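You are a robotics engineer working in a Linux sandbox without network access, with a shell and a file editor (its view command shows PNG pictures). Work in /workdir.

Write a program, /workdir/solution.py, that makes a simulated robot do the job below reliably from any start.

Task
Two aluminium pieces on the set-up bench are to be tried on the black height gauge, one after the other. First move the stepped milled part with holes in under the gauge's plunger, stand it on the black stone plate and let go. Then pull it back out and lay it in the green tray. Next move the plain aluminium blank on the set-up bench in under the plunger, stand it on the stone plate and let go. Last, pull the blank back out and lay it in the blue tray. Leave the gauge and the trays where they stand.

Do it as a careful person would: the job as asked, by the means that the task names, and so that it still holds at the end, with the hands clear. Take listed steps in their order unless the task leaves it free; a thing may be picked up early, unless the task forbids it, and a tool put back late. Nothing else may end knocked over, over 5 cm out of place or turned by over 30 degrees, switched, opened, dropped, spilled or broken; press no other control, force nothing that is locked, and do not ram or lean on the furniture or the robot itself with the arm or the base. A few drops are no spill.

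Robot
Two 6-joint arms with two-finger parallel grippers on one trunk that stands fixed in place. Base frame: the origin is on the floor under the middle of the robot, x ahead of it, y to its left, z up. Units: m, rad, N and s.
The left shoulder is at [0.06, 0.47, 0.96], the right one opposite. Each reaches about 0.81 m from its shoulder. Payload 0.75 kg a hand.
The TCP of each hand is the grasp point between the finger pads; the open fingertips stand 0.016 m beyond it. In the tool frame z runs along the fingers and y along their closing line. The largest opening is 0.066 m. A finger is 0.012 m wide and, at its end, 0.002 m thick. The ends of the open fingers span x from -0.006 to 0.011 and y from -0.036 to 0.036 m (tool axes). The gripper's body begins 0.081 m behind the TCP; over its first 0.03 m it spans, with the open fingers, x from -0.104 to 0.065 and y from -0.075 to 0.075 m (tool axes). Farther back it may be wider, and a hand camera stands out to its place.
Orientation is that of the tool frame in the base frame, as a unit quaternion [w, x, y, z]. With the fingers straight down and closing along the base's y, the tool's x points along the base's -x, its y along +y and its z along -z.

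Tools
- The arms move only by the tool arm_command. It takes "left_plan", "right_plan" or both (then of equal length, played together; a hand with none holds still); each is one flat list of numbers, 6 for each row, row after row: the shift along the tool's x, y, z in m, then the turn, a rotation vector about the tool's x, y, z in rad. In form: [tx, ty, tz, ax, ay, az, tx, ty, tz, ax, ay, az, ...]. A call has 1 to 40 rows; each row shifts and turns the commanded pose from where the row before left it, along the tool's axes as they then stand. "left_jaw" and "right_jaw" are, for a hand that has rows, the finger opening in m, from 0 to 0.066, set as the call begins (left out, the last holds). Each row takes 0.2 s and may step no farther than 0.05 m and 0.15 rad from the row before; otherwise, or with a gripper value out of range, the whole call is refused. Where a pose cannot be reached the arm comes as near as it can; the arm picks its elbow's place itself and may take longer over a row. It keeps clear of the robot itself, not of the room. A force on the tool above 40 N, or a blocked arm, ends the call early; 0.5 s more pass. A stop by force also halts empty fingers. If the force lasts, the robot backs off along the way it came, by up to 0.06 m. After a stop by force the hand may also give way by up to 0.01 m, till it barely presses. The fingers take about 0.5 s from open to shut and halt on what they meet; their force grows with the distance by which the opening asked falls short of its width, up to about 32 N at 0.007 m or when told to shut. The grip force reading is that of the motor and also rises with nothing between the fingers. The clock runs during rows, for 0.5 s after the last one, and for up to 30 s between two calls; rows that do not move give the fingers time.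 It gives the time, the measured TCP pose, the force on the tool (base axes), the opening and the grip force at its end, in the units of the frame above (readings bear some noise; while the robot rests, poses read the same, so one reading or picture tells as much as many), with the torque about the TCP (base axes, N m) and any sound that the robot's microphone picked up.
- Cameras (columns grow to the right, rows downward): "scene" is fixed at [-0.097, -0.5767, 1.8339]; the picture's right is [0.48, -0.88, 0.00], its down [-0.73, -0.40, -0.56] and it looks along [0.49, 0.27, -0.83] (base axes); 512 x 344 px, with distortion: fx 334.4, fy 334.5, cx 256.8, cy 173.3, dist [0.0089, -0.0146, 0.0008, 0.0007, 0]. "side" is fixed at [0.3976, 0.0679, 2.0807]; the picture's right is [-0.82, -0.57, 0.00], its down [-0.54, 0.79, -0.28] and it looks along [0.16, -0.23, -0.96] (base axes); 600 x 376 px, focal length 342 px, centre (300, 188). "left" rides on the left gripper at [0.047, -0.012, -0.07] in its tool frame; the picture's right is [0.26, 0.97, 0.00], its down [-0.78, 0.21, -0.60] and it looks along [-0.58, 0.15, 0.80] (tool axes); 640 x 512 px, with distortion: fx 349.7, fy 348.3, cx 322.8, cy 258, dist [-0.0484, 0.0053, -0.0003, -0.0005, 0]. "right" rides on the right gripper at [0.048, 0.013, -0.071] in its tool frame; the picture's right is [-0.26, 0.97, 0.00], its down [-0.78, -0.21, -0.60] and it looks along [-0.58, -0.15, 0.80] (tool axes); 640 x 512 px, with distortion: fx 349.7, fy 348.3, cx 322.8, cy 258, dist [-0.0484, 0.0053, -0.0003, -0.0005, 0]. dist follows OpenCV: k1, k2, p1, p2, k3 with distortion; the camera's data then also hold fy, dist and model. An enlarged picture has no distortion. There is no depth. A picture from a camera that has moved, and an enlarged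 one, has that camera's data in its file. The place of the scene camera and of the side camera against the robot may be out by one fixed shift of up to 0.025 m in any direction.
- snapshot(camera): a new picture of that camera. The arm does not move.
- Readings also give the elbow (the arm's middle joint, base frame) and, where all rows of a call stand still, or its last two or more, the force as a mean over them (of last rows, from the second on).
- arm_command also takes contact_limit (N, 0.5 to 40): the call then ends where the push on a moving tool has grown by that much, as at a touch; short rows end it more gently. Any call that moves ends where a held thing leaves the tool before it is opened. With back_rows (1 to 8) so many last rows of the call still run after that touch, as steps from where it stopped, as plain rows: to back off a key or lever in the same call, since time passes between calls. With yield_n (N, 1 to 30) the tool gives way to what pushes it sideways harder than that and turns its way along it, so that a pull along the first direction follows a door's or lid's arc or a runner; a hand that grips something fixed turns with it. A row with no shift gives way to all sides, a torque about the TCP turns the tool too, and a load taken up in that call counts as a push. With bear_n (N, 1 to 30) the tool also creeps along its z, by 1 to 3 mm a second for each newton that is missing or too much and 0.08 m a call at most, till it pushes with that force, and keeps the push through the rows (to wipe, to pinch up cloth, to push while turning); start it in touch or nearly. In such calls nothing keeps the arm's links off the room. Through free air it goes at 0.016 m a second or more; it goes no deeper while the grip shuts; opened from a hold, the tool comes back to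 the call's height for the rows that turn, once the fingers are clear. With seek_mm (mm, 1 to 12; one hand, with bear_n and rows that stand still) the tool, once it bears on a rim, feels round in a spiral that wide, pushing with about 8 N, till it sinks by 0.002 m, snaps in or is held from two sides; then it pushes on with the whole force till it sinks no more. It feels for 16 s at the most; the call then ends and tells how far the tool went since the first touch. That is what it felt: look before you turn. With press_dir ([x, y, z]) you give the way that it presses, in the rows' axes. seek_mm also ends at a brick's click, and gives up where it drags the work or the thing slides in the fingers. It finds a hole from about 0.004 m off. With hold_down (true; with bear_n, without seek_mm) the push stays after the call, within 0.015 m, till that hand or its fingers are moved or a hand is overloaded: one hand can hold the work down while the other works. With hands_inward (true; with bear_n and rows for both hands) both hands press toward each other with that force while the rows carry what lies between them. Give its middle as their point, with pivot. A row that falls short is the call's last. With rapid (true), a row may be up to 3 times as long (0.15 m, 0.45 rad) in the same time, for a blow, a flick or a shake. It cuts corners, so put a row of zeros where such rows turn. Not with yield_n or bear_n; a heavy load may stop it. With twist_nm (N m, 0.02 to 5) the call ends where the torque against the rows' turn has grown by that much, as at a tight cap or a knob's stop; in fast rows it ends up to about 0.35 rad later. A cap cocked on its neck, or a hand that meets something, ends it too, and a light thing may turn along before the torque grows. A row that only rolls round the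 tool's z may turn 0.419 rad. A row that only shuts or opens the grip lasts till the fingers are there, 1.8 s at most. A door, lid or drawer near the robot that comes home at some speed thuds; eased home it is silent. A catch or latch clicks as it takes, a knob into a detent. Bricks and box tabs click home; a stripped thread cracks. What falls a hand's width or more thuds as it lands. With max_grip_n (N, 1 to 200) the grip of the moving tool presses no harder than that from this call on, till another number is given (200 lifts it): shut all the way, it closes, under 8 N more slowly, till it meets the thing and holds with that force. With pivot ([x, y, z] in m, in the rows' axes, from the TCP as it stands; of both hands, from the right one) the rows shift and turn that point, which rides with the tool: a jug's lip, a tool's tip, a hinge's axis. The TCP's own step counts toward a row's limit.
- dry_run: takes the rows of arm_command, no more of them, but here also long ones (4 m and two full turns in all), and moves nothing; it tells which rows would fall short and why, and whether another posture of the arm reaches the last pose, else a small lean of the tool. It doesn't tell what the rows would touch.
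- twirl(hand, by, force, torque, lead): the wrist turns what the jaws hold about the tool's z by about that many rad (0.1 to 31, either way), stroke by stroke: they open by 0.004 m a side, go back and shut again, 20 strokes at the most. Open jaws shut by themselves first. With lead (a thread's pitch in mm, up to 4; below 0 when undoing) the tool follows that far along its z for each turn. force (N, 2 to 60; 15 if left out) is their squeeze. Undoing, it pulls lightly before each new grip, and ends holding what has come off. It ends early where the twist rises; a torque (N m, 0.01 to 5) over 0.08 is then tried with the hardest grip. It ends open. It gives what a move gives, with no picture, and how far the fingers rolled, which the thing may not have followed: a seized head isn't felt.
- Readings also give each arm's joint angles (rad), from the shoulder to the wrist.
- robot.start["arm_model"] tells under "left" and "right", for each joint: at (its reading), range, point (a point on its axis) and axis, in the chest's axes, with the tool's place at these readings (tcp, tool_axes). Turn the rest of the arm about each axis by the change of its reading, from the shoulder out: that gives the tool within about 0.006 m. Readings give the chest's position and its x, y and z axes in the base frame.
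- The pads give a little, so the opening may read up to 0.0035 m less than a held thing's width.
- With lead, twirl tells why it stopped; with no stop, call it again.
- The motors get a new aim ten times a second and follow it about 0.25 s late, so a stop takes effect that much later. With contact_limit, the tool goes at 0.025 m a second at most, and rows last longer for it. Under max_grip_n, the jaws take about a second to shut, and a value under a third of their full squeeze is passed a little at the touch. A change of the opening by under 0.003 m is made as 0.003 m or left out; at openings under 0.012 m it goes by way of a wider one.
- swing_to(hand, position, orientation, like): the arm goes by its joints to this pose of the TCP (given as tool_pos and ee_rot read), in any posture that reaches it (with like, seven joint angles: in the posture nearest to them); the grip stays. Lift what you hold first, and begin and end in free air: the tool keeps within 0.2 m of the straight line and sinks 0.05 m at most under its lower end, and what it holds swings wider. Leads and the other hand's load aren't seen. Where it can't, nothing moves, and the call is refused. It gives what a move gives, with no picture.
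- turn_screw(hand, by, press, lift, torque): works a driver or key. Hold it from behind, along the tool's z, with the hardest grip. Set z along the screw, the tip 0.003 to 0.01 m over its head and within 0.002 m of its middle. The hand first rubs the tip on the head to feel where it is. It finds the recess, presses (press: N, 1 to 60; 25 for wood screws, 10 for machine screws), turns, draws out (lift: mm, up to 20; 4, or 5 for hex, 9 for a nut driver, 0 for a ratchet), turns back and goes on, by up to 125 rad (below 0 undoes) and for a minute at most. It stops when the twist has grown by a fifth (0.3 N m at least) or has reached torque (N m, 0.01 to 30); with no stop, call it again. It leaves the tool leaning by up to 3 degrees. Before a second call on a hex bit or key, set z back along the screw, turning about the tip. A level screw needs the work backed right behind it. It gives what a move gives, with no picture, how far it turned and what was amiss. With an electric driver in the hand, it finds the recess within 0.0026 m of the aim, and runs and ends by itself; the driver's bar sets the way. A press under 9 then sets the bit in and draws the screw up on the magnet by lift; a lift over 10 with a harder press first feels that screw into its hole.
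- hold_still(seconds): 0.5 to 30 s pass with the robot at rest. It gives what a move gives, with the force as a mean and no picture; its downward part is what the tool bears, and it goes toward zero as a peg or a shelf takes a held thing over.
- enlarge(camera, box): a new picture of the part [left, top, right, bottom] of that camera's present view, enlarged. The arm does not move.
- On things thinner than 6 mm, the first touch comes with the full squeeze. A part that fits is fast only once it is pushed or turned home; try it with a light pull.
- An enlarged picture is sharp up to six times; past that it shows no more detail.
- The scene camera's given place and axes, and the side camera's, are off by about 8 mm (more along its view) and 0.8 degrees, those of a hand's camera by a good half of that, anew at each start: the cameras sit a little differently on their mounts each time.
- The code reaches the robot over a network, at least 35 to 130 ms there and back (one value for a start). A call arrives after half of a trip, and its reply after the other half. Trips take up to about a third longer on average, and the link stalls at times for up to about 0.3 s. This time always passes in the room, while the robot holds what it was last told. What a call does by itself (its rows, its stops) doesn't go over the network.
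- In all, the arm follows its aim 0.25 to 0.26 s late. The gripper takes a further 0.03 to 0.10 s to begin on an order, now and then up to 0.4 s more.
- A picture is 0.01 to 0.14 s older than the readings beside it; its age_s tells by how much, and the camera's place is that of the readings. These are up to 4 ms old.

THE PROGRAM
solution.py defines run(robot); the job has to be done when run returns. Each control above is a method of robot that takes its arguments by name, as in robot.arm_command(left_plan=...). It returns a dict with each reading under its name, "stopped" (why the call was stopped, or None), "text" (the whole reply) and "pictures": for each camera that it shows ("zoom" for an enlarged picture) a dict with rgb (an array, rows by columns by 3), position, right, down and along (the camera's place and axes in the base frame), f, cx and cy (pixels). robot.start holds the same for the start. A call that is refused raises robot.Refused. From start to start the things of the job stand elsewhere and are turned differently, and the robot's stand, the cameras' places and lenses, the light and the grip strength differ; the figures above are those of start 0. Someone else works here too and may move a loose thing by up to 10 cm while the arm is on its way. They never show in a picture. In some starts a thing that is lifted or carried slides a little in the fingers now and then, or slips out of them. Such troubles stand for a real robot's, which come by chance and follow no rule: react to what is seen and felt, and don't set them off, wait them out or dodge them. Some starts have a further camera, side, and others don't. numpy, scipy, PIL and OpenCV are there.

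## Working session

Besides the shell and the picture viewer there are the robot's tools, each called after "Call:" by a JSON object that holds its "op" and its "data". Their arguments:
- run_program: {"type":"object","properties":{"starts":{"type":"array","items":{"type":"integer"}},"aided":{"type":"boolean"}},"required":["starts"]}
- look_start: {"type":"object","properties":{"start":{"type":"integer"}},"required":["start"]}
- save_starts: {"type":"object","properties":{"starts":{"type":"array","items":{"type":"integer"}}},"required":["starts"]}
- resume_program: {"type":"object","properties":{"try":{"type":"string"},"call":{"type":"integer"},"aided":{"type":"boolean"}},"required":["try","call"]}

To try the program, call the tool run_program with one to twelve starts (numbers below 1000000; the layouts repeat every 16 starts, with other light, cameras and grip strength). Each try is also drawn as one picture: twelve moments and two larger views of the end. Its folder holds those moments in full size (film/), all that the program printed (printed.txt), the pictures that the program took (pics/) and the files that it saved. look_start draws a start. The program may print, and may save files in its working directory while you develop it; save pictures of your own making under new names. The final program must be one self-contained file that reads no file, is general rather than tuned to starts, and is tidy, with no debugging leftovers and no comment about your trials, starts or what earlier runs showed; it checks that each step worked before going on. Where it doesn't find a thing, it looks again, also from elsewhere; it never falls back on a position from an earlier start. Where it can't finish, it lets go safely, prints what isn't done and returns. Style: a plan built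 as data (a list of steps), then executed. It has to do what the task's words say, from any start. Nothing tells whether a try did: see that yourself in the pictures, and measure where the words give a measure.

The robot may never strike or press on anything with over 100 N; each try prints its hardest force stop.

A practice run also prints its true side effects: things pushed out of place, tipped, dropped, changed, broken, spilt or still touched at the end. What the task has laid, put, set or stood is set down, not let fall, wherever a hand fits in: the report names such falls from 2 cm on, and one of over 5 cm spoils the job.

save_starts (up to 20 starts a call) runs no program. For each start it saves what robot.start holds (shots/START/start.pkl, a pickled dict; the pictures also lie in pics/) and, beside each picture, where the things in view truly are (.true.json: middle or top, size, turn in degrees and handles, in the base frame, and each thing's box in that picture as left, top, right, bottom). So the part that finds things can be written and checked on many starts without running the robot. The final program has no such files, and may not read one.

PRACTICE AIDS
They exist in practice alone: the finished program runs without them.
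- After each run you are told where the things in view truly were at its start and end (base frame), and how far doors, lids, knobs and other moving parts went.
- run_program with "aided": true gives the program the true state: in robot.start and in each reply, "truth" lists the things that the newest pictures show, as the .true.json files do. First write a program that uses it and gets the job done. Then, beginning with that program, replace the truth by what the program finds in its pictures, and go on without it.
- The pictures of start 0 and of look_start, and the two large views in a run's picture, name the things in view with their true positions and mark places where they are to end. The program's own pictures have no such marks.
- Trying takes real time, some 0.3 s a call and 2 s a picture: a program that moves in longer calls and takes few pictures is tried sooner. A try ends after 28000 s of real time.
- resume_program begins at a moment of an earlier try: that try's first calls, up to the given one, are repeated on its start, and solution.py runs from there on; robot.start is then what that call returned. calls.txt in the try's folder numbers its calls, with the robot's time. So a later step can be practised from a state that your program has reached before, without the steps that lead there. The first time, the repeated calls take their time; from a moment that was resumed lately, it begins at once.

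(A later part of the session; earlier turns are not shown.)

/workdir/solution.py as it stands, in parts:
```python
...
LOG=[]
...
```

View /workdir/v/a.png

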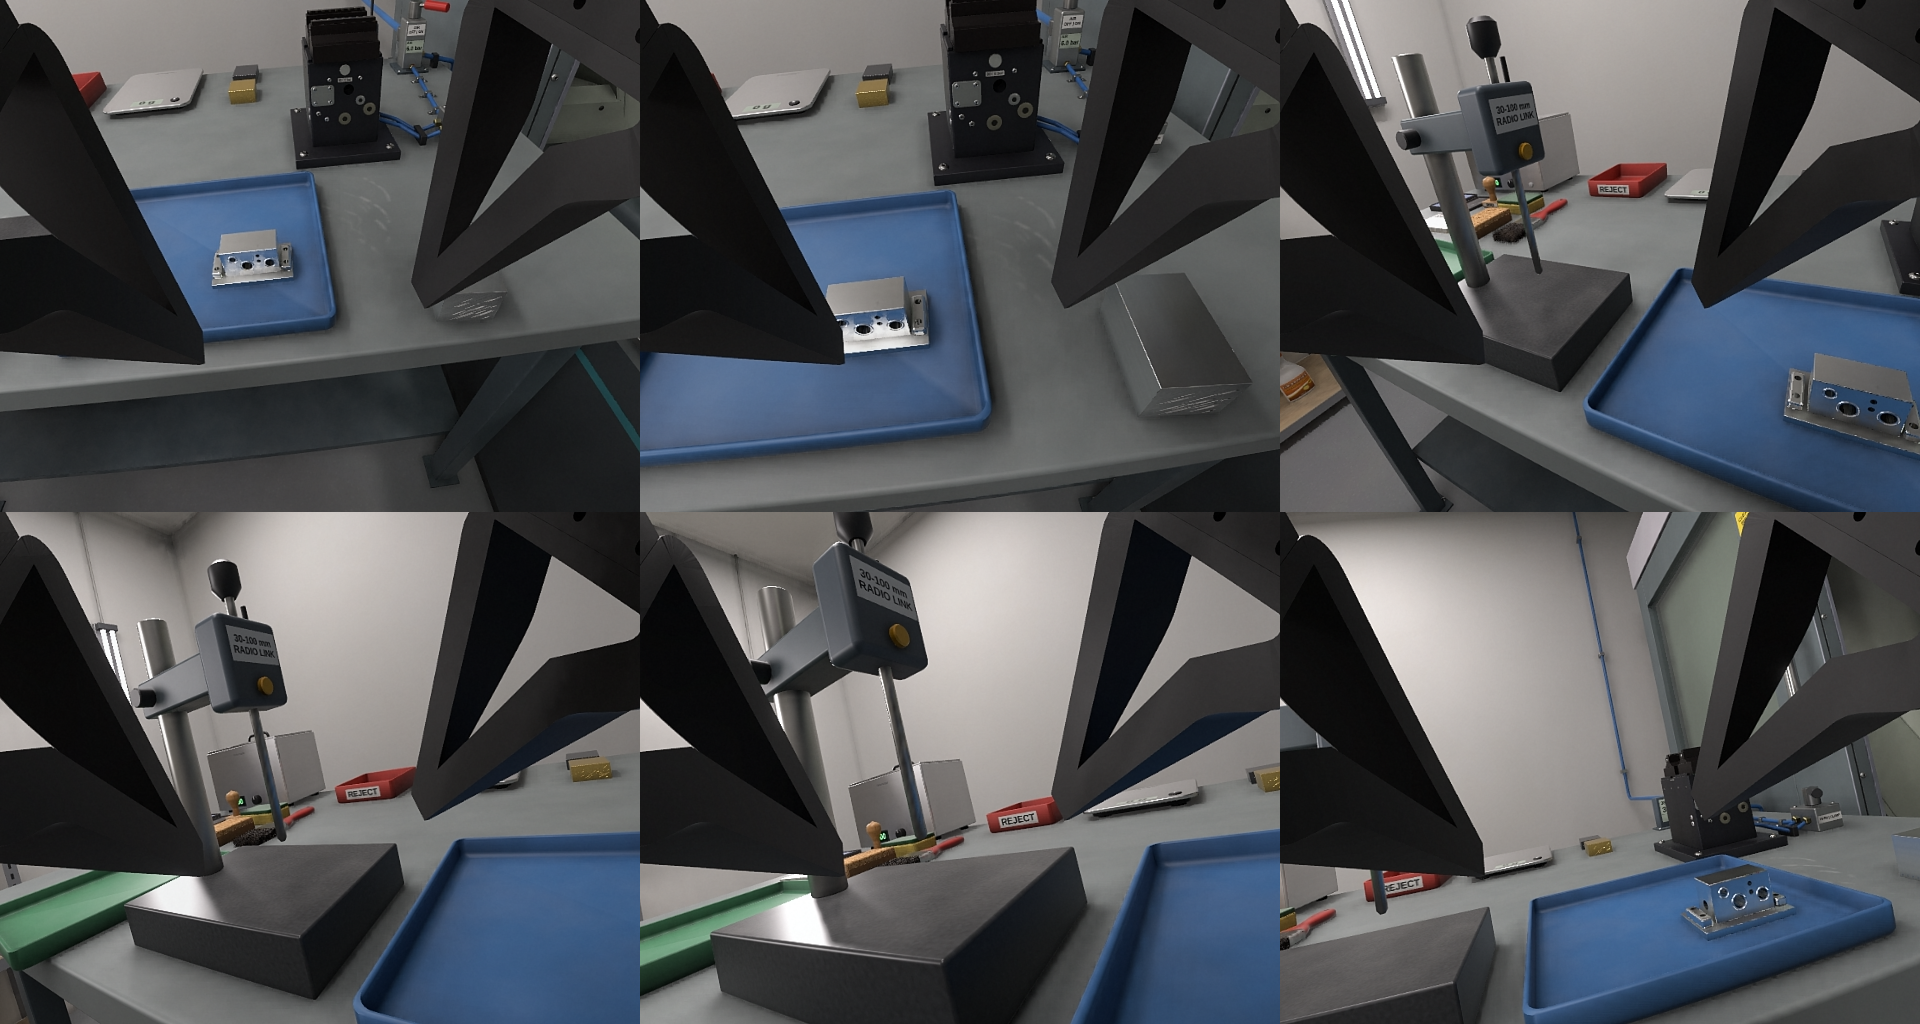

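View /workdir/v/b.png

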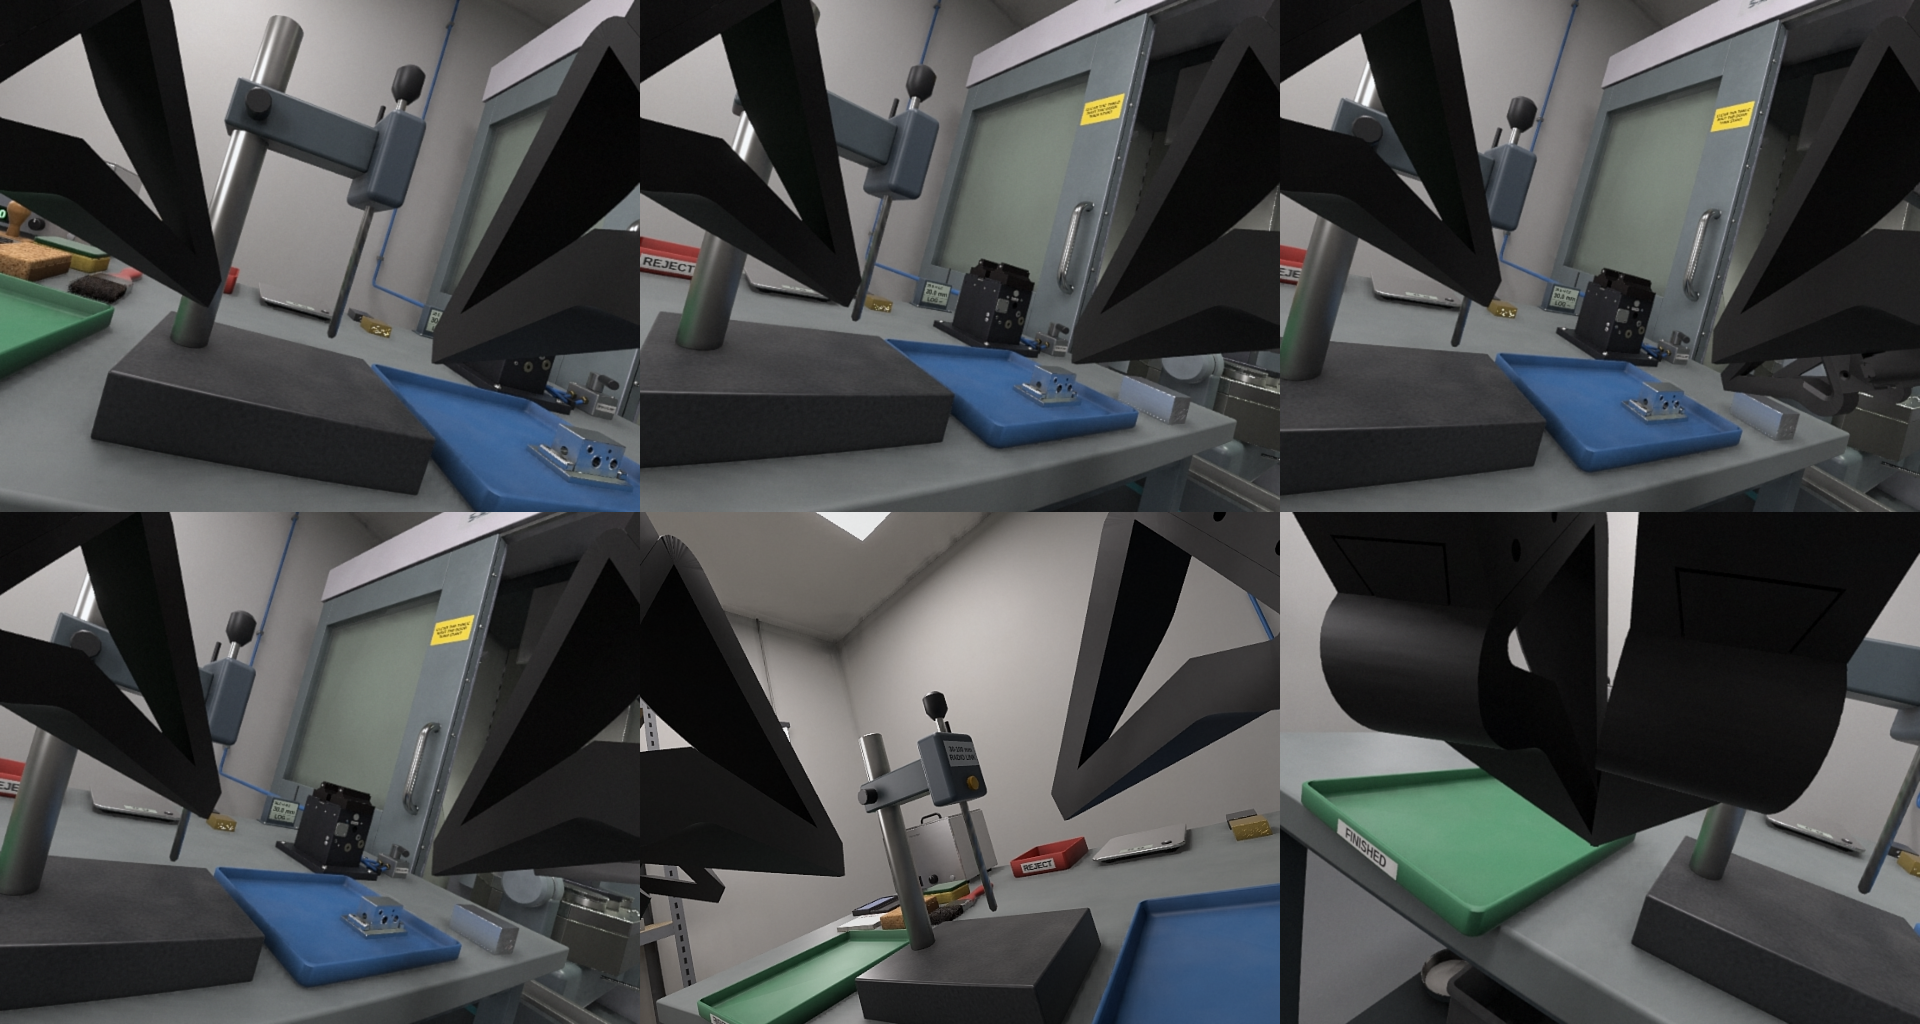

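```bash
cd /workdir; cat > meas.py <<'E'
import cv2,numpy as np,pickle
from scipy.spatial.transform import Rotation as Rot
from scipy.optimize import least_squares
L=pickle.load(open('runs/004_start3/log.pkl','rb'))
sn=[l for l in L if l[0]=='snap']
P=[s[2]['pictures'][s[1]] for s in sn]
def crop(i,box,k,name):
    im=P[i]['rgb'][::-1,::-1,::-1][box[1]:box[3],box[0]:box[2]]
    im=cv2.resize(im,None,fx=k,fy=k,interpolation=cv2.INTER_CUBIC)
    im=(255*(im/255.)**0.7).astype(np.uint8)
    for x in range((box[0]//50+1)*50,box[2],50):
        X=int((x-box[0]+.5)*k); cv2.line(im,(X,0),(X,10),(0,255,255)); cv2.putText(im,str(x),(X,22),0,.4,(0,255,255))
    for y in range((box[1]//50+1)*50,box[3],50):
        Y=int((y-box[1]+.5)*k); cv2.line(im,(0,Y),(10,Y),(0,255,255)); cv2.putText(im,str(y),(12,Y),0,.4,(0,255,255))
    return im
if __name__=='__main__':
    a=crop(4,(100,12,420,512),2,'a'); b=crop(7,(80,0,450,500),2,'b')
    cv2.imwrite('v/a.png',np.hstack([a,b]))
E
python3 meas.py
```

```text
(no output)
```

View /workdir/v/a.png

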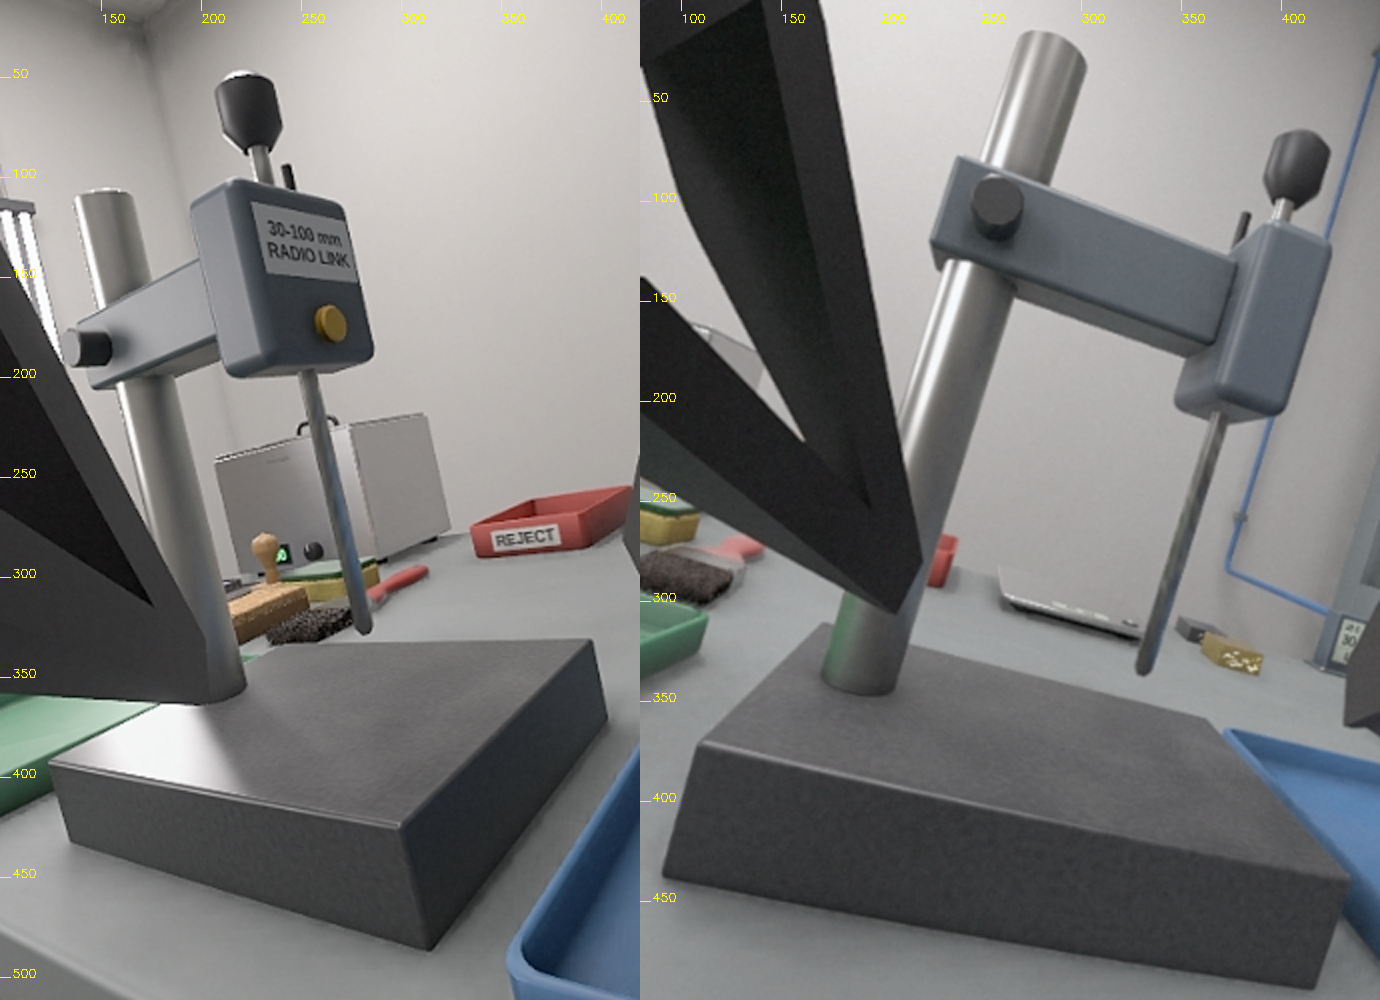

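```bash
cd /workdir; cat > m2.py <<'E'
from meas import *
np.set_printoptions(precision=4,suppress=True)
def K(p): return np.array([[p['f'],0,p['cx']],[0,p.get('fy',p['f']),p['cy']],[0,0,1]])
def raw(u,off,xo):
    u=np.array(u,float); x=(u[...,0]-xo+.5)/2-.5+off[0]; y=(u[...,1]+.5)/2-.5+off[1]
    return np.stack([639-x,511-y],-1)
G=np.array([0.62,0.034,0.89])
c=lambda sx,sy,z:[sx*.075,.035+sy*.1,z]
V={4:((100,12),0,[(c(-1,-1,0),(402,827)),(c(-1,1,0),(50,763)),(c(1,-1,0),(590,640)),(c(-1,-1,-.04),(430,950)),(c(-1,1,-.04),(70,842)),(c(1,-1,-.04),(608,720))]),
   7:((80,0),640,[(c(-1,1,0),(698,743)),(c(-1,-1,0),(1349,881)),(c(1,1,0),(822,622)),(c(1,-1,0),(1207,717)),(c(-1,1,-.04),(663,874)),(c(-1,-1,-.04),(1314,990))])}
cam={}
for i,(off,xo,pts) in V.items():
    p=P[i]; X=np.array([a for a,b in pts],float); u=raw([b for a,b in pts],off,xo)
    R0=np.array([p['right'],p['down'],p['along']]); rv=cv2.Rodrigues(R0)[0]; tv=(-R0@(p['position']-G)).reshape(3,1)
    ok,rv,tv=cv2.solvePnP(X,u,K(p),p['dist'],rv,tv,True)
    R=cv2.Rodrigues(rv)[0]; C=-R.T@tv.ravel(); cam[i]=(R,C)
    print(i,'res',np.abs(cv2.projectPoints(X,rv,tv,K(p),p['dist'])[0][:,0]-u).max(),'dpos',C+G-p['position'],'drot',np.degrees(Rot.from_matrix(R.T@R0).as_rotvec()))
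def ray(i,u):
    p=P[i]; n=cv2.undistortPoints(raw(u,V[i][0],V[i][1]).reshape(1,1,2),K(p),p['dist']).ravel()
    d=cam[i][0].T@np.r_[n,1]; return cam[i][1],d/np.linalg.norm(d)
def tri(n,a,b):
    A=np.zeros((3,3));B=np.zeros(3);rs=[ray(4,a),ray(7,b)]
    for C,d in rs: M=np.eye(3)-np.outer(d,d);A+=M;B+=M@C
    X=np.linalg.solve(A,B); print(n,X,[round(np.linalg.norm(np.cross(X-C,d)),4) for C,d in rs])
tri('tip',(365,634),(1142,675)); tri('rodtop',(305,372),(1219,416)); tri('knobtop',(244,74),(1301,134)); tri('knobbot',(260,150),(1286,203)); tri('coltop',(104,192),(1054,50)); tri('clampknob',(73,347),(993,207))
tri('head top -x-y',(236,178),(1332,240)); tri('head bot -x-y',(272,372),(1283,416)); tri('head top -x+y',(190,205),(1256,220)); tri('antenna',(286,165),(1246,213)); tri('armtop -x+y',(80,330),(958,157)); tri('arm bot -x+y',(93,389),(931,243))
def onplane(n,i,u,ax,v):
    C,d=ray(i,u); print(n,C+d*(v-C[ax])/d[ax])
onplane('knobL',7,(1264,170),0,0); onplane('knobR',7,(1327,178),0,0);onplane('knob cyl bottom',7,(1292,185),0,0); onplane('rodL',7,(1171,540),0,0); onplane('rodR',7,(1188,544),0,0)
onplane('colL',7,(823,672),0,0);onplane('colR',7,(897,680),0,0); onplane('button',4,(331,324),1,-0.02); onplane('head +x-y bot',4,(375,357),1,-0.015); onplane('head +x-y top',4,(343,197),1,-0.015)
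E
python3 m2.py
```

```text
4 res 1.2759024780761763 dpos [-0.0069 -0.0087  0.0082] drot [ 0.72    0.3781 -1.9174]
7 res 1.831876001935484 dpos [-0.019 -0.003  0.008] drot [-3.6418  1.9148  0.0352]
tip [-0.0011 -0.0007  0.031 ] [np.float64(0.0002), np.float64(0.0002)]
rodtop [-0.0007 -0.0001  0.1415] [np.float64(0.0009), np.float64(0.0009)]
knobtop [ 0.0023 -0.0001  0.2655] [np.float64(0.0012), np.float64(0.0012)]
knobbot [ 0.     -0.0015  0.2335] [np.float64(0.0004), np.float64(0.0004)]
coltop [0.0008 0.105  0.257 ] [np.float64(0.0011), np.float64(0.0011)]
clampknob [-0.0331  0.1056  0.1791] [np.float64(0.0015), np.float64(0.0015)]
head top -x-y [-0.0293 -0.0136  0.2118] [np.float64(0.0001), np.float64(0.0001)]
head bot -x-y [-0.0328 -0.0134  0.1415] [np.float64(0.0011), np.float64(0.0011)]
head top -x+y [-0.0265  0.0155  0.2114] [np.float64(0.002), np.float64(0.002)]
antenna [0.0243 0.0072 0.2354] [np.float64(0.0009), np.float64(0.0009)]
armtop -x+y [-0.0173  0.1238  0.1946] [np.float64(0.001), np.float64(0.001)]
arm bot -x+y [-0.0172  0.1238  0.1638] [np.float64(0.0003), np.float64(0.0003)]
knobL [0.     0.0115 0.2424]
knobR [ 0.     -0.0153  0.2497]
knob cyl bottom [ 0.     -0.0017  0.2411]
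rodL [0.     0.0039 0.0868]
rodR [ 0.     -0.0035  0.0872]
colL [0.     0.1189 0.0012]
colR [0.     0.0917 0.005 ]
button [-0.0022 -0.02    0.1568]
head +x-y bot [ 0.0279 -0.015   0.1443]
head +x-y top [ 0.03   -0.015   0.2144]
```

```bash
cd /workdir; mkdir -p src; cat > src/x0.py <<'E'
import numpy as np, pickle, cv2
from scipy.spatial.transform import Rotation as Rot
np.set_printoptions(precision=4,suppress=True)
def pose(r,h):
    q=r[h+'_ee_rot']; return np.array(r[h+'_tool_pos']), Rot.from_quat([q[1],q[2],q[3],q[0]])
def tool(heading,pitch):
    h,p=np.radians(heading),np.radians(pitch)
    z=np.array([np.cos(h)*np.cos(p),np.sin(h)*np.cos(p),-np.sin(p)]); y=np.array([-np.sin(h),np.cos(h),0])
    return Rot.from_matrix(np.c_[np.cross(y,z),y,z])
class X:
    def __init__(s,robot):
        s.robot=robot; s.r=robot.start; s.LOG=[('start',robot.start)]
        s.cmd={h:pose(s.r,h) for h in('left','right')}
        s.T={}; s.truth(s.r)
    def truth(s,r):
        for t in r.get('truth',[]):
            if 'centre' in t and t['name'] in s.T and 'top' in s.T[t['name']]: continue
            s.T[t['name']]=t
    def go(s,h,p,R,step=0.03,still=2,fix=0,**k):
        p0,R0=s.cmd[h]; p=np.array(p,float); rv=(R0.inv()*R).as_rotvec()
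        n=min(38,int(max(np.linalg.norm(p-p0)/step,np.linalg.norm(rv)/0.1))+1)
        rows=[]
        for i in range(n):
            Ri=R0*Rot.from_rotvec(rv*i/n)
            rows+=list(Ri.inv().apply((p-p0)/n))+list(rv/n)
        rows+=[0]*6*still
        r=s.robot.arm_command(**{h+'_plan':[float(x) for x in rows]},**k)
        s.cmd[h]=(p,R); pm,Rm=pose(r,h); 
        new=[(k,v) for k,v in r.items() if k not in s.robot.start and 'mean force' not in k and 'allow' not in k]
        print(h,'t',r['t'],'cmd',p,'err',(pm-p).round(4),np.degrees((Rm*R.inv()).as_rotvec()).round(1),r['stopped'],r[h+'_wrist_force'],'gap',r[h+'_finger_gap'],r[h+'_gripper_force'],new)
        s.r=r; s.LOG.append(('go',h,p,R.as_matrix(),r)); s.truth(r)
        if r['stopped'] or any('reach' in k for k,v in new): s.cmd[h]=(pm,Rm)
        return r
    def snap(s,c,*names):
        r=s.robot.snapshot(camera=c); s.LOG.append(('snap',c,r,s.r)); s.truth(r)
        for n in names: print('   ',{k:v for k,v in s.T.get(n,{}).items() if k in('name','centre','yaw','tilt','now')})
        return r
    def zoom(s,cam,P,w):
        c=s.robot.start['pictures'][cam]; d=np.asarray(P)-c['position']; z=d@c['along']
        u=np.array([c['cx']+c['f']*(d@c['right'])/z, c['cy']+c['f']*(d@c['down'])/z])
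        r=s.robot.enlarge(camera=cam,box=[int(u[0]-w),int(u[1]-w*.67),int(u[0]+w),int(u[1]+w*.67)])
        s.LOG.append(('zoom',cam,r,s.r)); s.truth(r)
    def save(s): pickle.dump(s.LOG,open('log.pkl','wb'))
E
cat > src/e1.py <<'E'
def run(robot):
    x=X(robot); go=x.go; T=x.T
    G=np.array(T['gauge plate']['top']); M=np.array(T['milled part']['centre'])
    go('right',[0.45,-0.15,1.0],tool(45,35))
    R=tool(-30,25); z=R.as_matrix()[:,2]; K=G+[0,0,0.25]
    go('left',K-0.12*z,R); x.snap('left','gauge plunger')
    go('left',K-0.05*z,R); x.snap('left')
    go('left',K,R,step=0.01); x.snap('left'); x.snap('right')
    go('left',K,R,left_jaw=0.0,max_grip_n=15,still=5); x.snap('right','gauge plunger')
    go('left',K+[0,0,0.02],R,step=0.005); x.snap('right','gauge plunger')
    go('left',K+[0,0,0.04],R,step=0.005); x.snap('right','gauge plunger'); x.zoom('scene',K,60); x.zoom('side',K,60)
    go('left',K+[0,0,0.04],R,left_jaw=0.066,still=1); x.snap('right','gauge plunger')
    for i in range(4):
        robot.hold_still(seconds=1.0*(i+1)); x.snap('right','gauge plunger')
    go('left',K+[0,0,0.04]-0.12*z,R); x.snap('right','gauge plunger')
    x.save()
E
cat src/x0.py src/e1.py > solution.py
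```

```text
(no output)
```

Call:
{"op": "run_program", "data": {"starts": [3], "aided": true}}

```text
start 3: the program ran to its end; ended at 35 s after 28 calls; force stops 0; side effects: none; picture: runs/005_start3/film.png
truly, at the start (base frame, m): milled part middle [0.61, -0.241, 0.873], turned -180.0 degrees; gauge plate top [0.62, 0.034, 0.89], turned -90.0 degrees; green parts tray top [0.609, 0.348, 0.854], turned 175.0 degrees; aluminium blank middle [0.56, -0.432, 0.87], turned -95.0 degrees; blue blank tray top [0.64, -0.191, 0.854], turned -90.0 degrees; gauge plunger middle [0.62, 0.034, 1.081], slid to -0.0 (shut 0.0, open 0.07); gauge data button middle [0.62, 0.016, 1.044], slid to -0.0 (shut 0.0, open 0.002); blue blank tray middle [0.64, -0.191, 0.861], turned -90.0 degrees; height gauge middle [0.62, 0.069, 0.995], turned -90.0 degrees
truly, at the end (base frame, m): milled part middle [0.61, -0.241, 0.873], turned -180.0 degrees; gauge plate top [0.62, 0.034, 0.89], turned -90.0 degrees; green parts tray top [0.609, 0.348, 0.854], turned 175.0 degrees; aluminium blank middle [0.56, -0.432, 0.87], turned -95.0 degrees; blue blank tray top [0.64, -0.191, 0.854], turned -90.0 degrees; gauge plunger middle [0.62, 0.034, 1.081], slid to -0.0 (shut 0.0, open 0.07); gauge data button middle [0.62, 0.016, 1.044], slid to -0.0 (shut 0.0, open 0.002); blue blank tray middle [0.64, -0.191, 0.861], turned -90.0 degrees; height gauge middle [0.62, 0.069, 0.995], turned -90.0 degrees; green parts tray middle [0.609, 0.348, 0.861], turned 175.0 degrees
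truly, parts that move: gauge plunger slides from 0 (shut) to 70 (open) mm: -0 at the start, -0 to 28.5 on the way, -0 at the end; gauge data button slides from 0 (shut) to 2 (open) mm: -0 at the start, -0 to -0 on the way, -0 at the end
right t 3.6 cmd [ 0.45 -0.15  1.  ] err [-0.0011  0.0033  0.0098] [ 0.4 -0.4  0.2] None [1.4, 0.1, 5.4] gap 0.066 0.0 []
left t 7.2 cmd [0.5258 0.0884 1.1907] err [ 0.0003  0.0011 -0.0001] [-0.3  0.4  0. ] None [-0.6, -0.5, 0.9] gap 0.066 0.1 []
    {'name': 'gauge plunger', 'centre': [0.62, 0.034, 1.081], 'now': -0.0}
left t 8.9 cmd [0.5808 0.0567 1.1611] err [-0.0035  0.0015  0.0019] [-0.3  0.4 -0.1] None [-19.1, 17.0, -12.1] gap 0.066 0.1 []
left t 11.2 cmd [0.62  0.034 1.14 ] err [-0.0017 -0.0004  0.0011] [-0.2  0.5 -0. ] None [-24.0, 21.6, -13.1] gap 0.066 0.0 []
left t 15.4 cmd [0.62  0.034 1.14 ] err [0.0018 0.0033 0.0002] [-0.1  0.2  0.2] None [10.3, -7.9, 12.2] gap 0.0235 12.5 []
    {'name': 'gauge plunger', 'centre': [0.62, 0.034, 1.081], 'now': -0.0}
left t 17.5 cmd [0.62  0.034 1.16 ] err [ 0.0025  0.0026 -0.0033] [0.1 0.4 0.3] None [-20.8, 17.9, -12.4] gap 0.0235 12.2 []
    {'name': 'gauge plunger', 'centre': [0.62, 0.034, 1.096], 'now': 0.0155}
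left t 18.8 cmd [0.62  0.034 1.18 ] err [ 0.0021  0.003  -0.0104] [-0.5 -0.2  0.3] None [2.8, -1.9, 0.6] gap 0.0237 12.9 [('left hand out of reach, approached as far as the arm can', 'row 3 (row 3: the arm is stretched; short by 0.004 m and 0.0 rad)')]
    {'name': 'gauge plunger', 'centre': [0.62, 0.034, 1.108], 'now': 0.0269}
left t 20.4 cmd [0.62  0.034 1.18 ] err [ 0.0008  0.002  -0.0159] [-0.   0.5 -0.2] None [4.6, -5.3, 4.6] gap 0.0655 0.1 [('left hand out of reach, approached as far as the arm can', 'row 1 (row 1: the arm is stretched; short by 0.011 m and 0.017 rad)')]
    {'name': 'gauge plunger', 'centre': [0.62, 0.034, 1.081], 'now': -0.0}
    {'name': 'gauge plunger', 'centre': [0.62, 0.034, 1.081], 'now': -0.0}
    {'name': 'gauge plunger', 'centre': [0.62, 0.034, 1.081], 'now': -0.0}
    {'name': 'gauge plunger', 'centre': [0.62, 0.034, 1.081], 'now': -0.0}
    {'name': 'gauge plunger', 'centre': [0.62, 0.034, 1.081], 'now': -0.0}
left t 35.3 cmd [0.5258 0.0884 1.2307] err [ 0.0042 -0.0031 -0.0253] [1.3 1.5 0.1] None [0.9, 1.5, -9.1] gap 0.0655 0.0 []
    {'name': 'gauge plunger', 'centre': [0.62, 0.034, 1.081], 'now': -0.0}
```

```bash
cd /workdir; cat > src/e2.py <<'E'
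def run(robot):
    x=X(robot); go=x.go; T=x.T
    G=np.array(T['gauge plate']['top']); M=np.array(T['milled part']['centre'])
    go('left',[0.47,0.12,0.98],tool(-35,40))
    go('right',[0.52,-0.25,1.02],tool(45,55))
    R=tool(90,35); z=R.as_matrix()[:,2]; K=M+[0,-0.008,0.005]
    go('right',K-0.03*z+[0,0,0.07],R); x.snap('right')
    go('right',K-0.03*z+[0,0,0.03],R); x.snap('right')
    go('right',K,R,step=0.01); x.snap('right','milled part'); x.zoom('scene',K+[0,-0.04,0.05],45); x.zoom('side',K+[0,-0.04,0.05],50); x.snap('left')
    go('right',K,R,right_jaw=0.0,still=5); x.snap('right','milled part')
    go('right',K+[0,0,0.07],R,step=0.01); x.snap('right','milled part')
    R=tool(50,35); d=np.array([np.cos(np.radians(50)),np.sin(np.radians(50)),0])
    K=G+[0,0,0.024+0.025]-0.08*d
    go('right',K,R,step=0.015); x.snap('right','milled part'); x.snap('left','milled part')
    K=K-[0,0,0.018]
    go('right',K,R,step=0.005); x.snap('right','milled part'); x.snap('left','milled part')
    for i in range(8):
        K=K+0.008*d
        r=go('right',K,R,step=0.004,contact_limit=8); x.snap('left','milled part','gauge plunger','height gauge')
        if r['stopped']: break
    x.snap('right');x.zoom('scene',G+[0,0,0.08],50)
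    x.save()
E
cat src/x0.py src/e2.py > solution.py
```

```text
(no output)
```

Call:
{"op": "run_program", "data": {"starts": [3], "aided": true}}

```text
start 3: the program ran to its end; ended at 26 s after 25 calls; force stops 0; side effects: part tipped; part is still touched; picture: runs/006_start3/film.png
truly, at the start (base frame, m): milled part middle [0.61, -0.241, 0.873], turned -180.0 degrees; gauge plate top [0.62, 0.034, 0.89], turned -90.0 degrees; green parts tray top [0.609, 0.348, 0.854], turned 175.0 degrees; aluminium blank middle [0.56, -0.432, 0.87], turned -95.0 degrees; blue blank tray top [0.64, -0.191, 0.854], turned -90.0 degrees; gauge plunger middle [0.62, 0.034, 1.081], slid to -0.0 (shut 0.0, open 0.07); gauge data button middle [0.62, 0.016, 1.044], slid to -0.0 (shut 0.0, open 0.002); blue blank tray middle [0.64, -0.191, 0.861], turned -90.0 degrees; height gauge middle [0.62, 0.069, 0.995], turned -90.0 degrees
truly, at the end (base frame, m): milled part middle [0.602, -0.059, 0.91], turned 137.0 degrees; gauge plate top [0.621, 0.039, 0.89], turned -90.0 degrees; green parts tray top [0.609, 0.348, 0.854], turned 175.0 degrees; aluminium blank middle [0.56, -0.432, 0.87], turned -95.0 degrees; blue blank tray top [0.64, -0.191, 0.854], turned -90.0 degrees; height gauge middle [0.621, 0.074, 0.995], turned -90.0 degrees; gauge data button middle [0.621, 0.021, 1.044], slid to -0.0 (shut 0.0, open 0.002); blue blank tray middle [0.64, -0.191, 0.861], turned -90.0 degrees; gauge plunger middle [0.621, 0.039, 1.081], slid to -0.0 (shut 0.0, open 0.07); green parts tray middle [0.609, 0.348, 0.861], turned 175.0 degrees; bench vise right jaw middle [0.848, -0.37, 0.995], slid to 0.0 (shut 0.0, open 0.006); bench vise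 left jaw middle [0.912, -0.37, 0.995], slid to 0.0 (shut 0.0, open 0.006)
truly, parts that move: gauge plunger slides from 0 (shut) to 70 (open) mm: -0 at the start, -0 to -0 on the way, -0 at the end; gauge data button slides from 0 (shut) to 2 (open) mm: -0 at the start, -0 to -0 on the way, -0 at the end; bench vise right jaw slides from 0 (shut) to 6 (open) mm: 0 at the start, 0 to 0 on the way, 0 at the end; bench vise left jaw slides from 0 (shut) to 6 (open) mm: 0 at the start, 0 to 0 on the way, 0 at the end; bench vise lever turns from -35 (shut) to 35 (open) degrees: 35 at the start, 35 to 35 on the way, 35 at the end
left t 3.2 cmd [0.47 0.12 0.98] err [ 0.0001 -0.0014  0.0088] [-0.8 -0.2  0.1] None [1.1, -3.0, 7.0] gap 0.066 0.0 []
right t 6.2 cmd [ 0.52 -0.25  1.02] err [-0.0019  0.0015  0.0055] [ 0.3 -0.  -0. ] None [-1.5, 0.9, 5.5] gap 0.066 0.0 []
right t 9.0 cmd [ 0.61   -0.2736  0.9652] err [-0.0023  0.0009  0.0006] [ 0.1  0.4 -0.1] None [-28.1, -0.5, -2.9] gap 0.066 0.0 []
right t 10.5 cmd [ 0.61   -0.2736  0.9252] err [-0.0022  0.001   0.0064] [ 0.2 -0.4  0.2] None [2.2, 0.3, 5.1] gap 0.066 0.1 []
right t 12.8 cmd [ 0.61  -0.249  0.878] err [ 0.0008 -0.0004  0.0041] [ 0.2 -0.2  0.1] None [1.3, -0.5, 4.7] gap 0.066 0.0 []
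    {'name': 'milled part', 'centre': [0.61, -0.241, 0.873], 'yaw': -180.0, 'tilt': 0}
right t 15.2 cmd [ 0.61  -0.249  0.878] err [0.0007 0.0003 0.0044] [ 0.4 -0.4 -0. ] None [-13.3, -1.5, 4.9] gap 0.0276 32.6 []
    {'name': 'milled part', 'centre': [0.616, -0.241, 0.873], 'yaw': 180.0, 'tilt': 0}
right t 17.7 cmd [ 0.61  -0.249  0.948] err [-0.0014 -0.0004 -0.0311] [-0.3  3.1  0.2] None [-2.3, 0.5, -10.2] gap 0.0276 32.1 []
    {'name': 'milled part', 'centre': [0.613, -0.242, 0.908], 'yaw': -180.0, 'tilt': 3}
right t 22.0 cmd [ 0.5686 -0.0273  0.939 ] err [ 0.0218 -0.032  -0.008 ] [-2.5 -0.7 -1.7] None [-22.6, -31.1, 2.6] gap 0.0276 33.6 []
    {'name': 'milled part', 'centre': [0.599, -0.062, 0.918], 'yaw': 137.0, 'tilt': 42}
    {'name': 'milled part', 'centre': [0.599, -0.062, 0.918], 'yaw': 137.0, 'tilt': 42}
right t 24.0 cmd [ 0.5686 -0.0273  0.921 ] err [ 0.0243 -0.0288  0.0067] [-1.2 -1.7 -2. ] None [2.4, -15.2, 10.8] gap 0.0276 32.9 []
    {'name': 'milled part', 'centre': [0.601, -0.059, 0.915], 'yaw': 137.0, 'tilt': 41}
    {'name': 'milled part', 'centre': [0.601, -0.059, 0.915], 'yaw': 137.0, 'tilt': 41}
right t 25.3 cmd [ 0.5737 -0.0212  0.921 ] err [ 0.0199 -0.0352  0.0019] [-1.5 -1.6 -2.1] stopped in row 3 (right hand): the force on the tool changed by as much as was asked; the commanded pose now lies on the row's line, as far along as the tool got [2.8, 1.3, -2.2] gap 0.0274 32.2 [('stopped in row 3 (right hand)', "the force on the tool changed by as much as was asked; the commanded pose now lies on the row's line, as far along as the tool got")]
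    {'name': 'milled part', 'centre': [0.602, -0.059, 0.91], 'yaw': 137.0, 'tilt': 41}
    {'name': 'gauge plunger', 'centre': [0.621, 0.039, 1.081], 'now': -0.0}
    {'name': 'height gauge', 'centre': [0.621, 0.074, 0.995], 'yaw': -90.0, 'tilt': 0}
```

```bash
cd /workdir; cat > show.py <<'E'
import cv2,sys,glob,numpy as np
# show.py run cols width idx...
run=glob.glob(f'runs/{sys.argv[1]}*')[0]; cols=int(sys.argv[2]); w=int(sys.argv[3])
ims=[]
for a in sys.argv[4:]:
    for f in sorted(glob.glob(f'{run}/pics/{int(a):03d}_*.png') if a.isdigit() else glob.glob(f'{run}/{a}')):
        im=cv2.imread(f)
        if f.endswith(('_left.png','_right.png')): im=im[::-1,::-1]
        h=int(w*.8); k=min(w/im.shape[1],h/im.shape[0]); im=cv2.resize(im,None,fx=k,fy=k,interpolation=cv2.INTER_AREA if k<1 else cv2.INTER_CUBIC)
        o=np.zeros((h,w,3),np.uint8); o[:im.shape[0],:im.shape[1]]=im[:h,:w]
        cv2.putText(o,f.split('/')[-1][:-4],(4,16),0,.55,(0,255,255),1); ims.append(o)
while len(ims)%cols: ims.append(ims[0]*0)
cv2.imwrite('v/a.png',np.vstack([np.hstack(ims[i:i+cols]) for i in range(0,len(ims),cols)]))
E
ls runs/006*/pics | grep png | tr '\n' ' '
```

```text
000_left.png 000_right.png 000_scene.png 000_side.png 005_right.png 007_right.png 010_right.png 011_zoom.png 012_zoom.png 013_left.png 015_right.png 017_right.png 020_right.png 021_left.png 023_right.png 024_left.png 026_left.png 027_right.png 028_zoom.png 
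```

```bash
cd /workdir; python3 show.py 006 3 640 10 11 12 13 15 17 21 27 28
```

```text
(no output)
```

View /workdir/v/a.png

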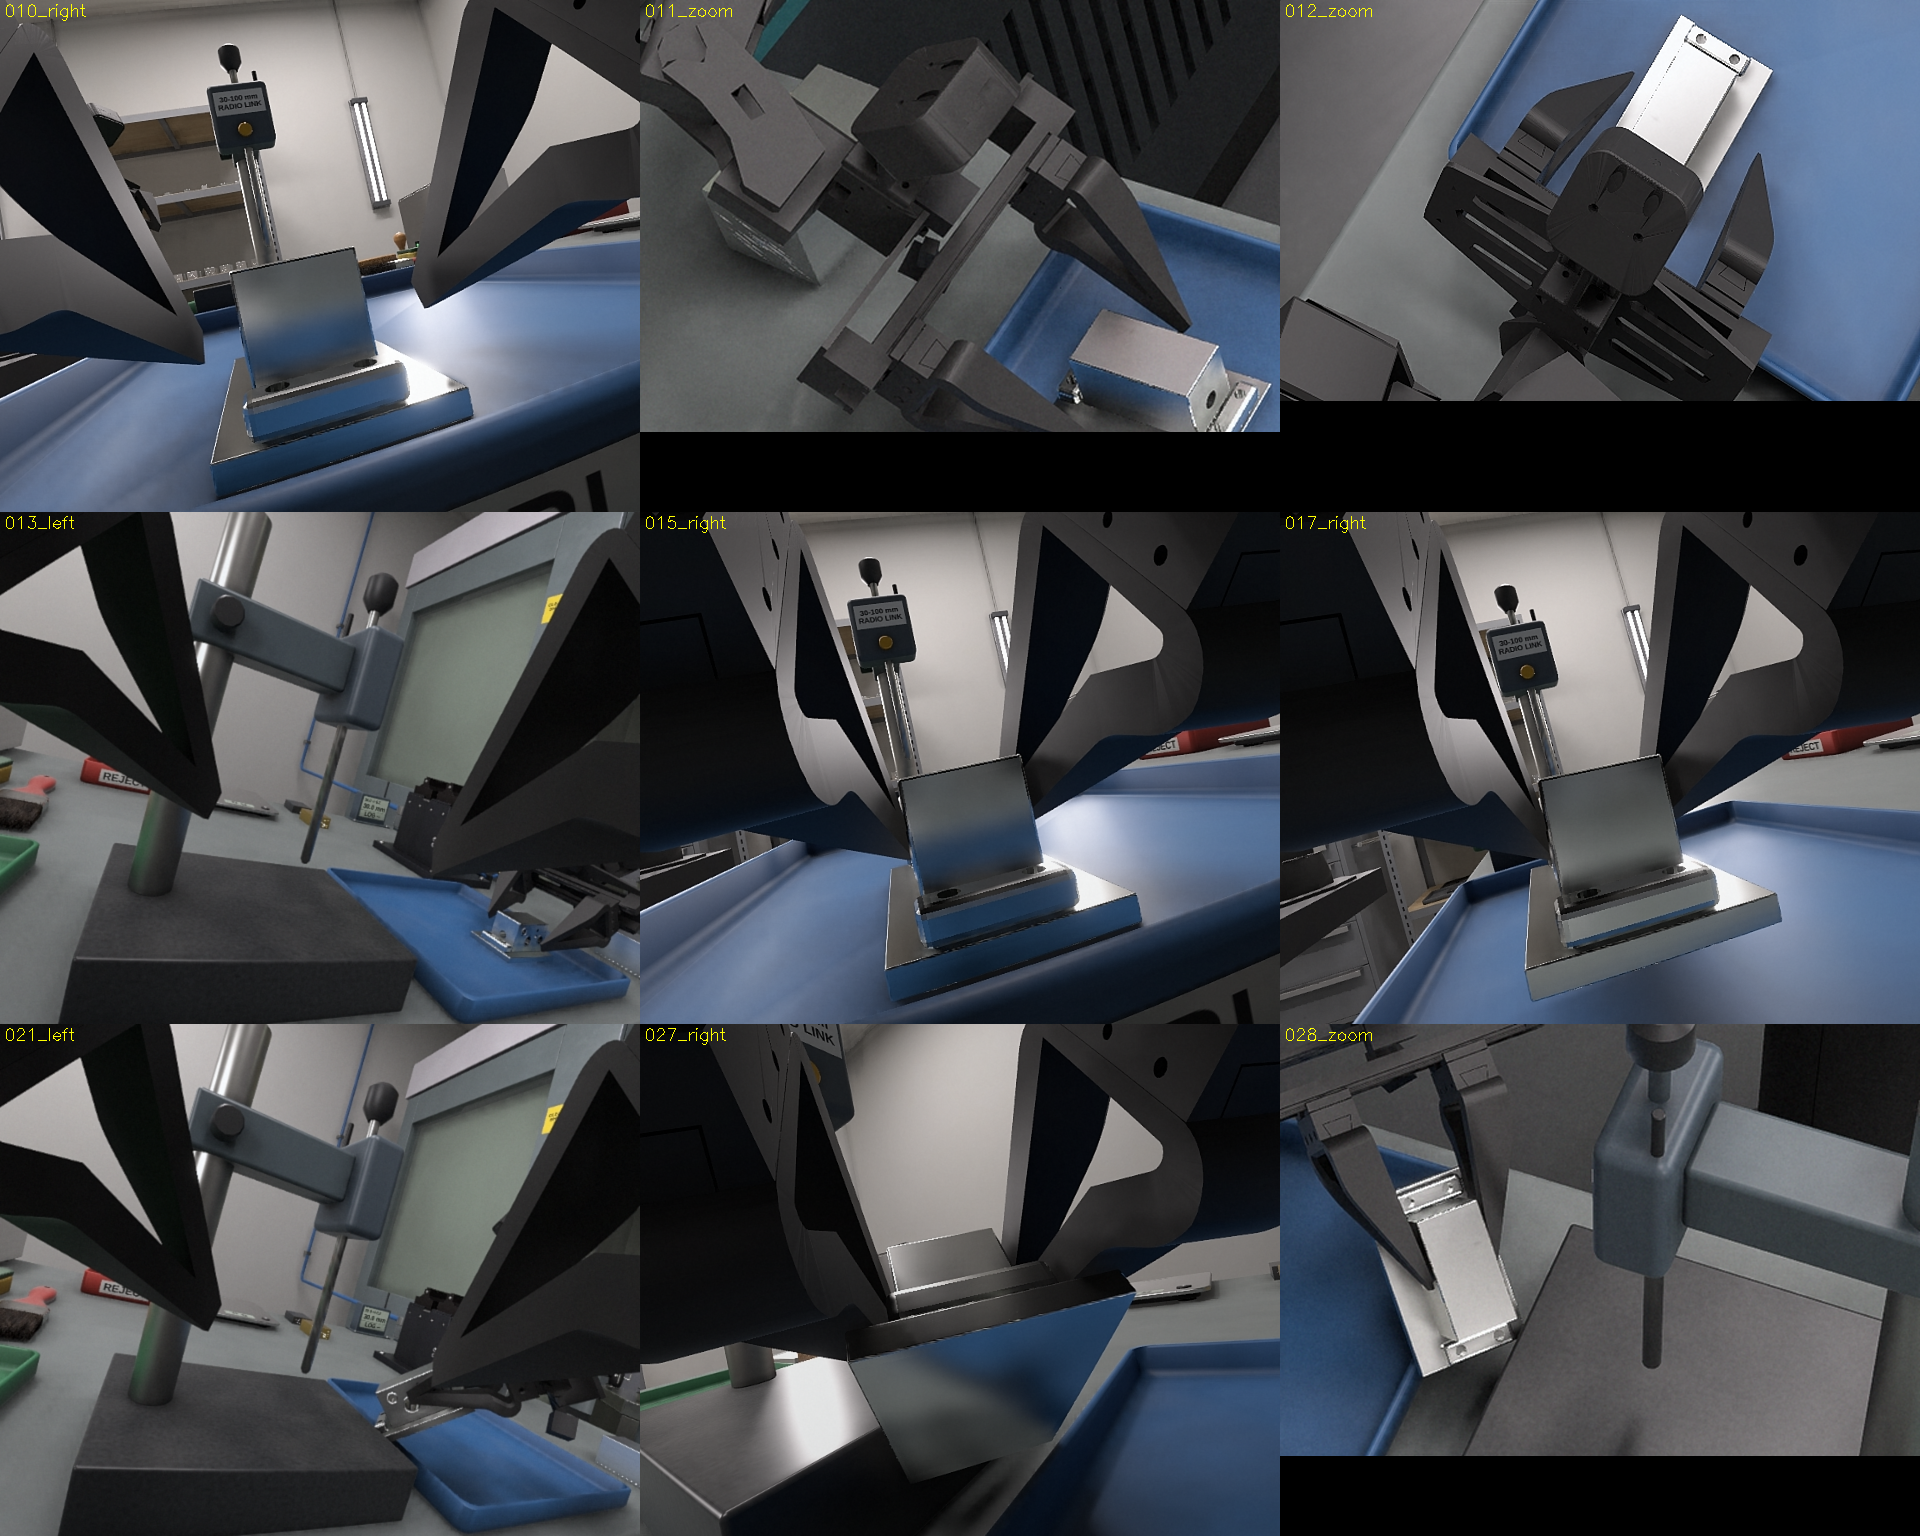

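```bash
cd /workdir; cat >> src/x0.py <<'E'
    def to(s,h,p,R,n=3,tol=0.003,**k):
        p=np.array(p,float)
        for i in range(n):
            pm,Rm=pose(s.r,h); pc,Rc=s.cmd[h]
            if i and np.linalg.norm(p-pm)<tol: break
            r=s.go(h,pc+p-pm,R*Rm.inv()*Rc,**k)
            if r['stopped']: break
        print('      at',pose(s.r,h)[0],'want',p)
        return r
E
cat > src/e2.py <<'E'
def run(robot):
    x=X(robot); go=x.go; to=x.to; T=x.T
    G=np.array(T['gauge plate']['top']); M=np.array(T['milled part']['centre'])
    go('left',[0.47,0.12,0.98],tool(-35,40))
    go('right',[0.52,-0.25,1.02],tool(45,55))
    R=tool(90,35); z=R.as_matrix()[:,2]; K=M+[-0.005,-0.008,0.003]
    go('right',K-0.03*z+[0,0,0.07],R)
    go('right',K-0.03*z+[0,0,0.03],R)
    go('right',K,R,step=0.01)
    go('right',K,R,right_jaw=0.0,still=5); x.snap('right','milled part')
    K=pose(x.r,'right')[0]
    to('right',K+[0,0,0.07],R,step=0.01); x.snap('right','milled part')
    R=tool(50,35); d=np.array([np.cos(np.radians(50)),np.sin(np.radians(50)),0])
    K=G+[0,0,0.028+0.03]-0.07*d
    to('right',K,R,step=0.015); x.snap('left','milled part')
    K=K-[0,0,0.028]
    to('right',K,R,step=0.005); x.snap('left','milled part')
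    K,R=x.cmd['right']
    for i in range(8):
        K=K+0.008*d
        r=go('right',K,R,step=0.004); x.snap('left','milled part','gauge plunger')
        if r['stopped']: break
    x.snap('right');x.zoom('scene',G+[0,0,0.08],50)
    x.save()
E
cat src/x0.py src/e2.py > solution.py
```

```text
(no output)
```

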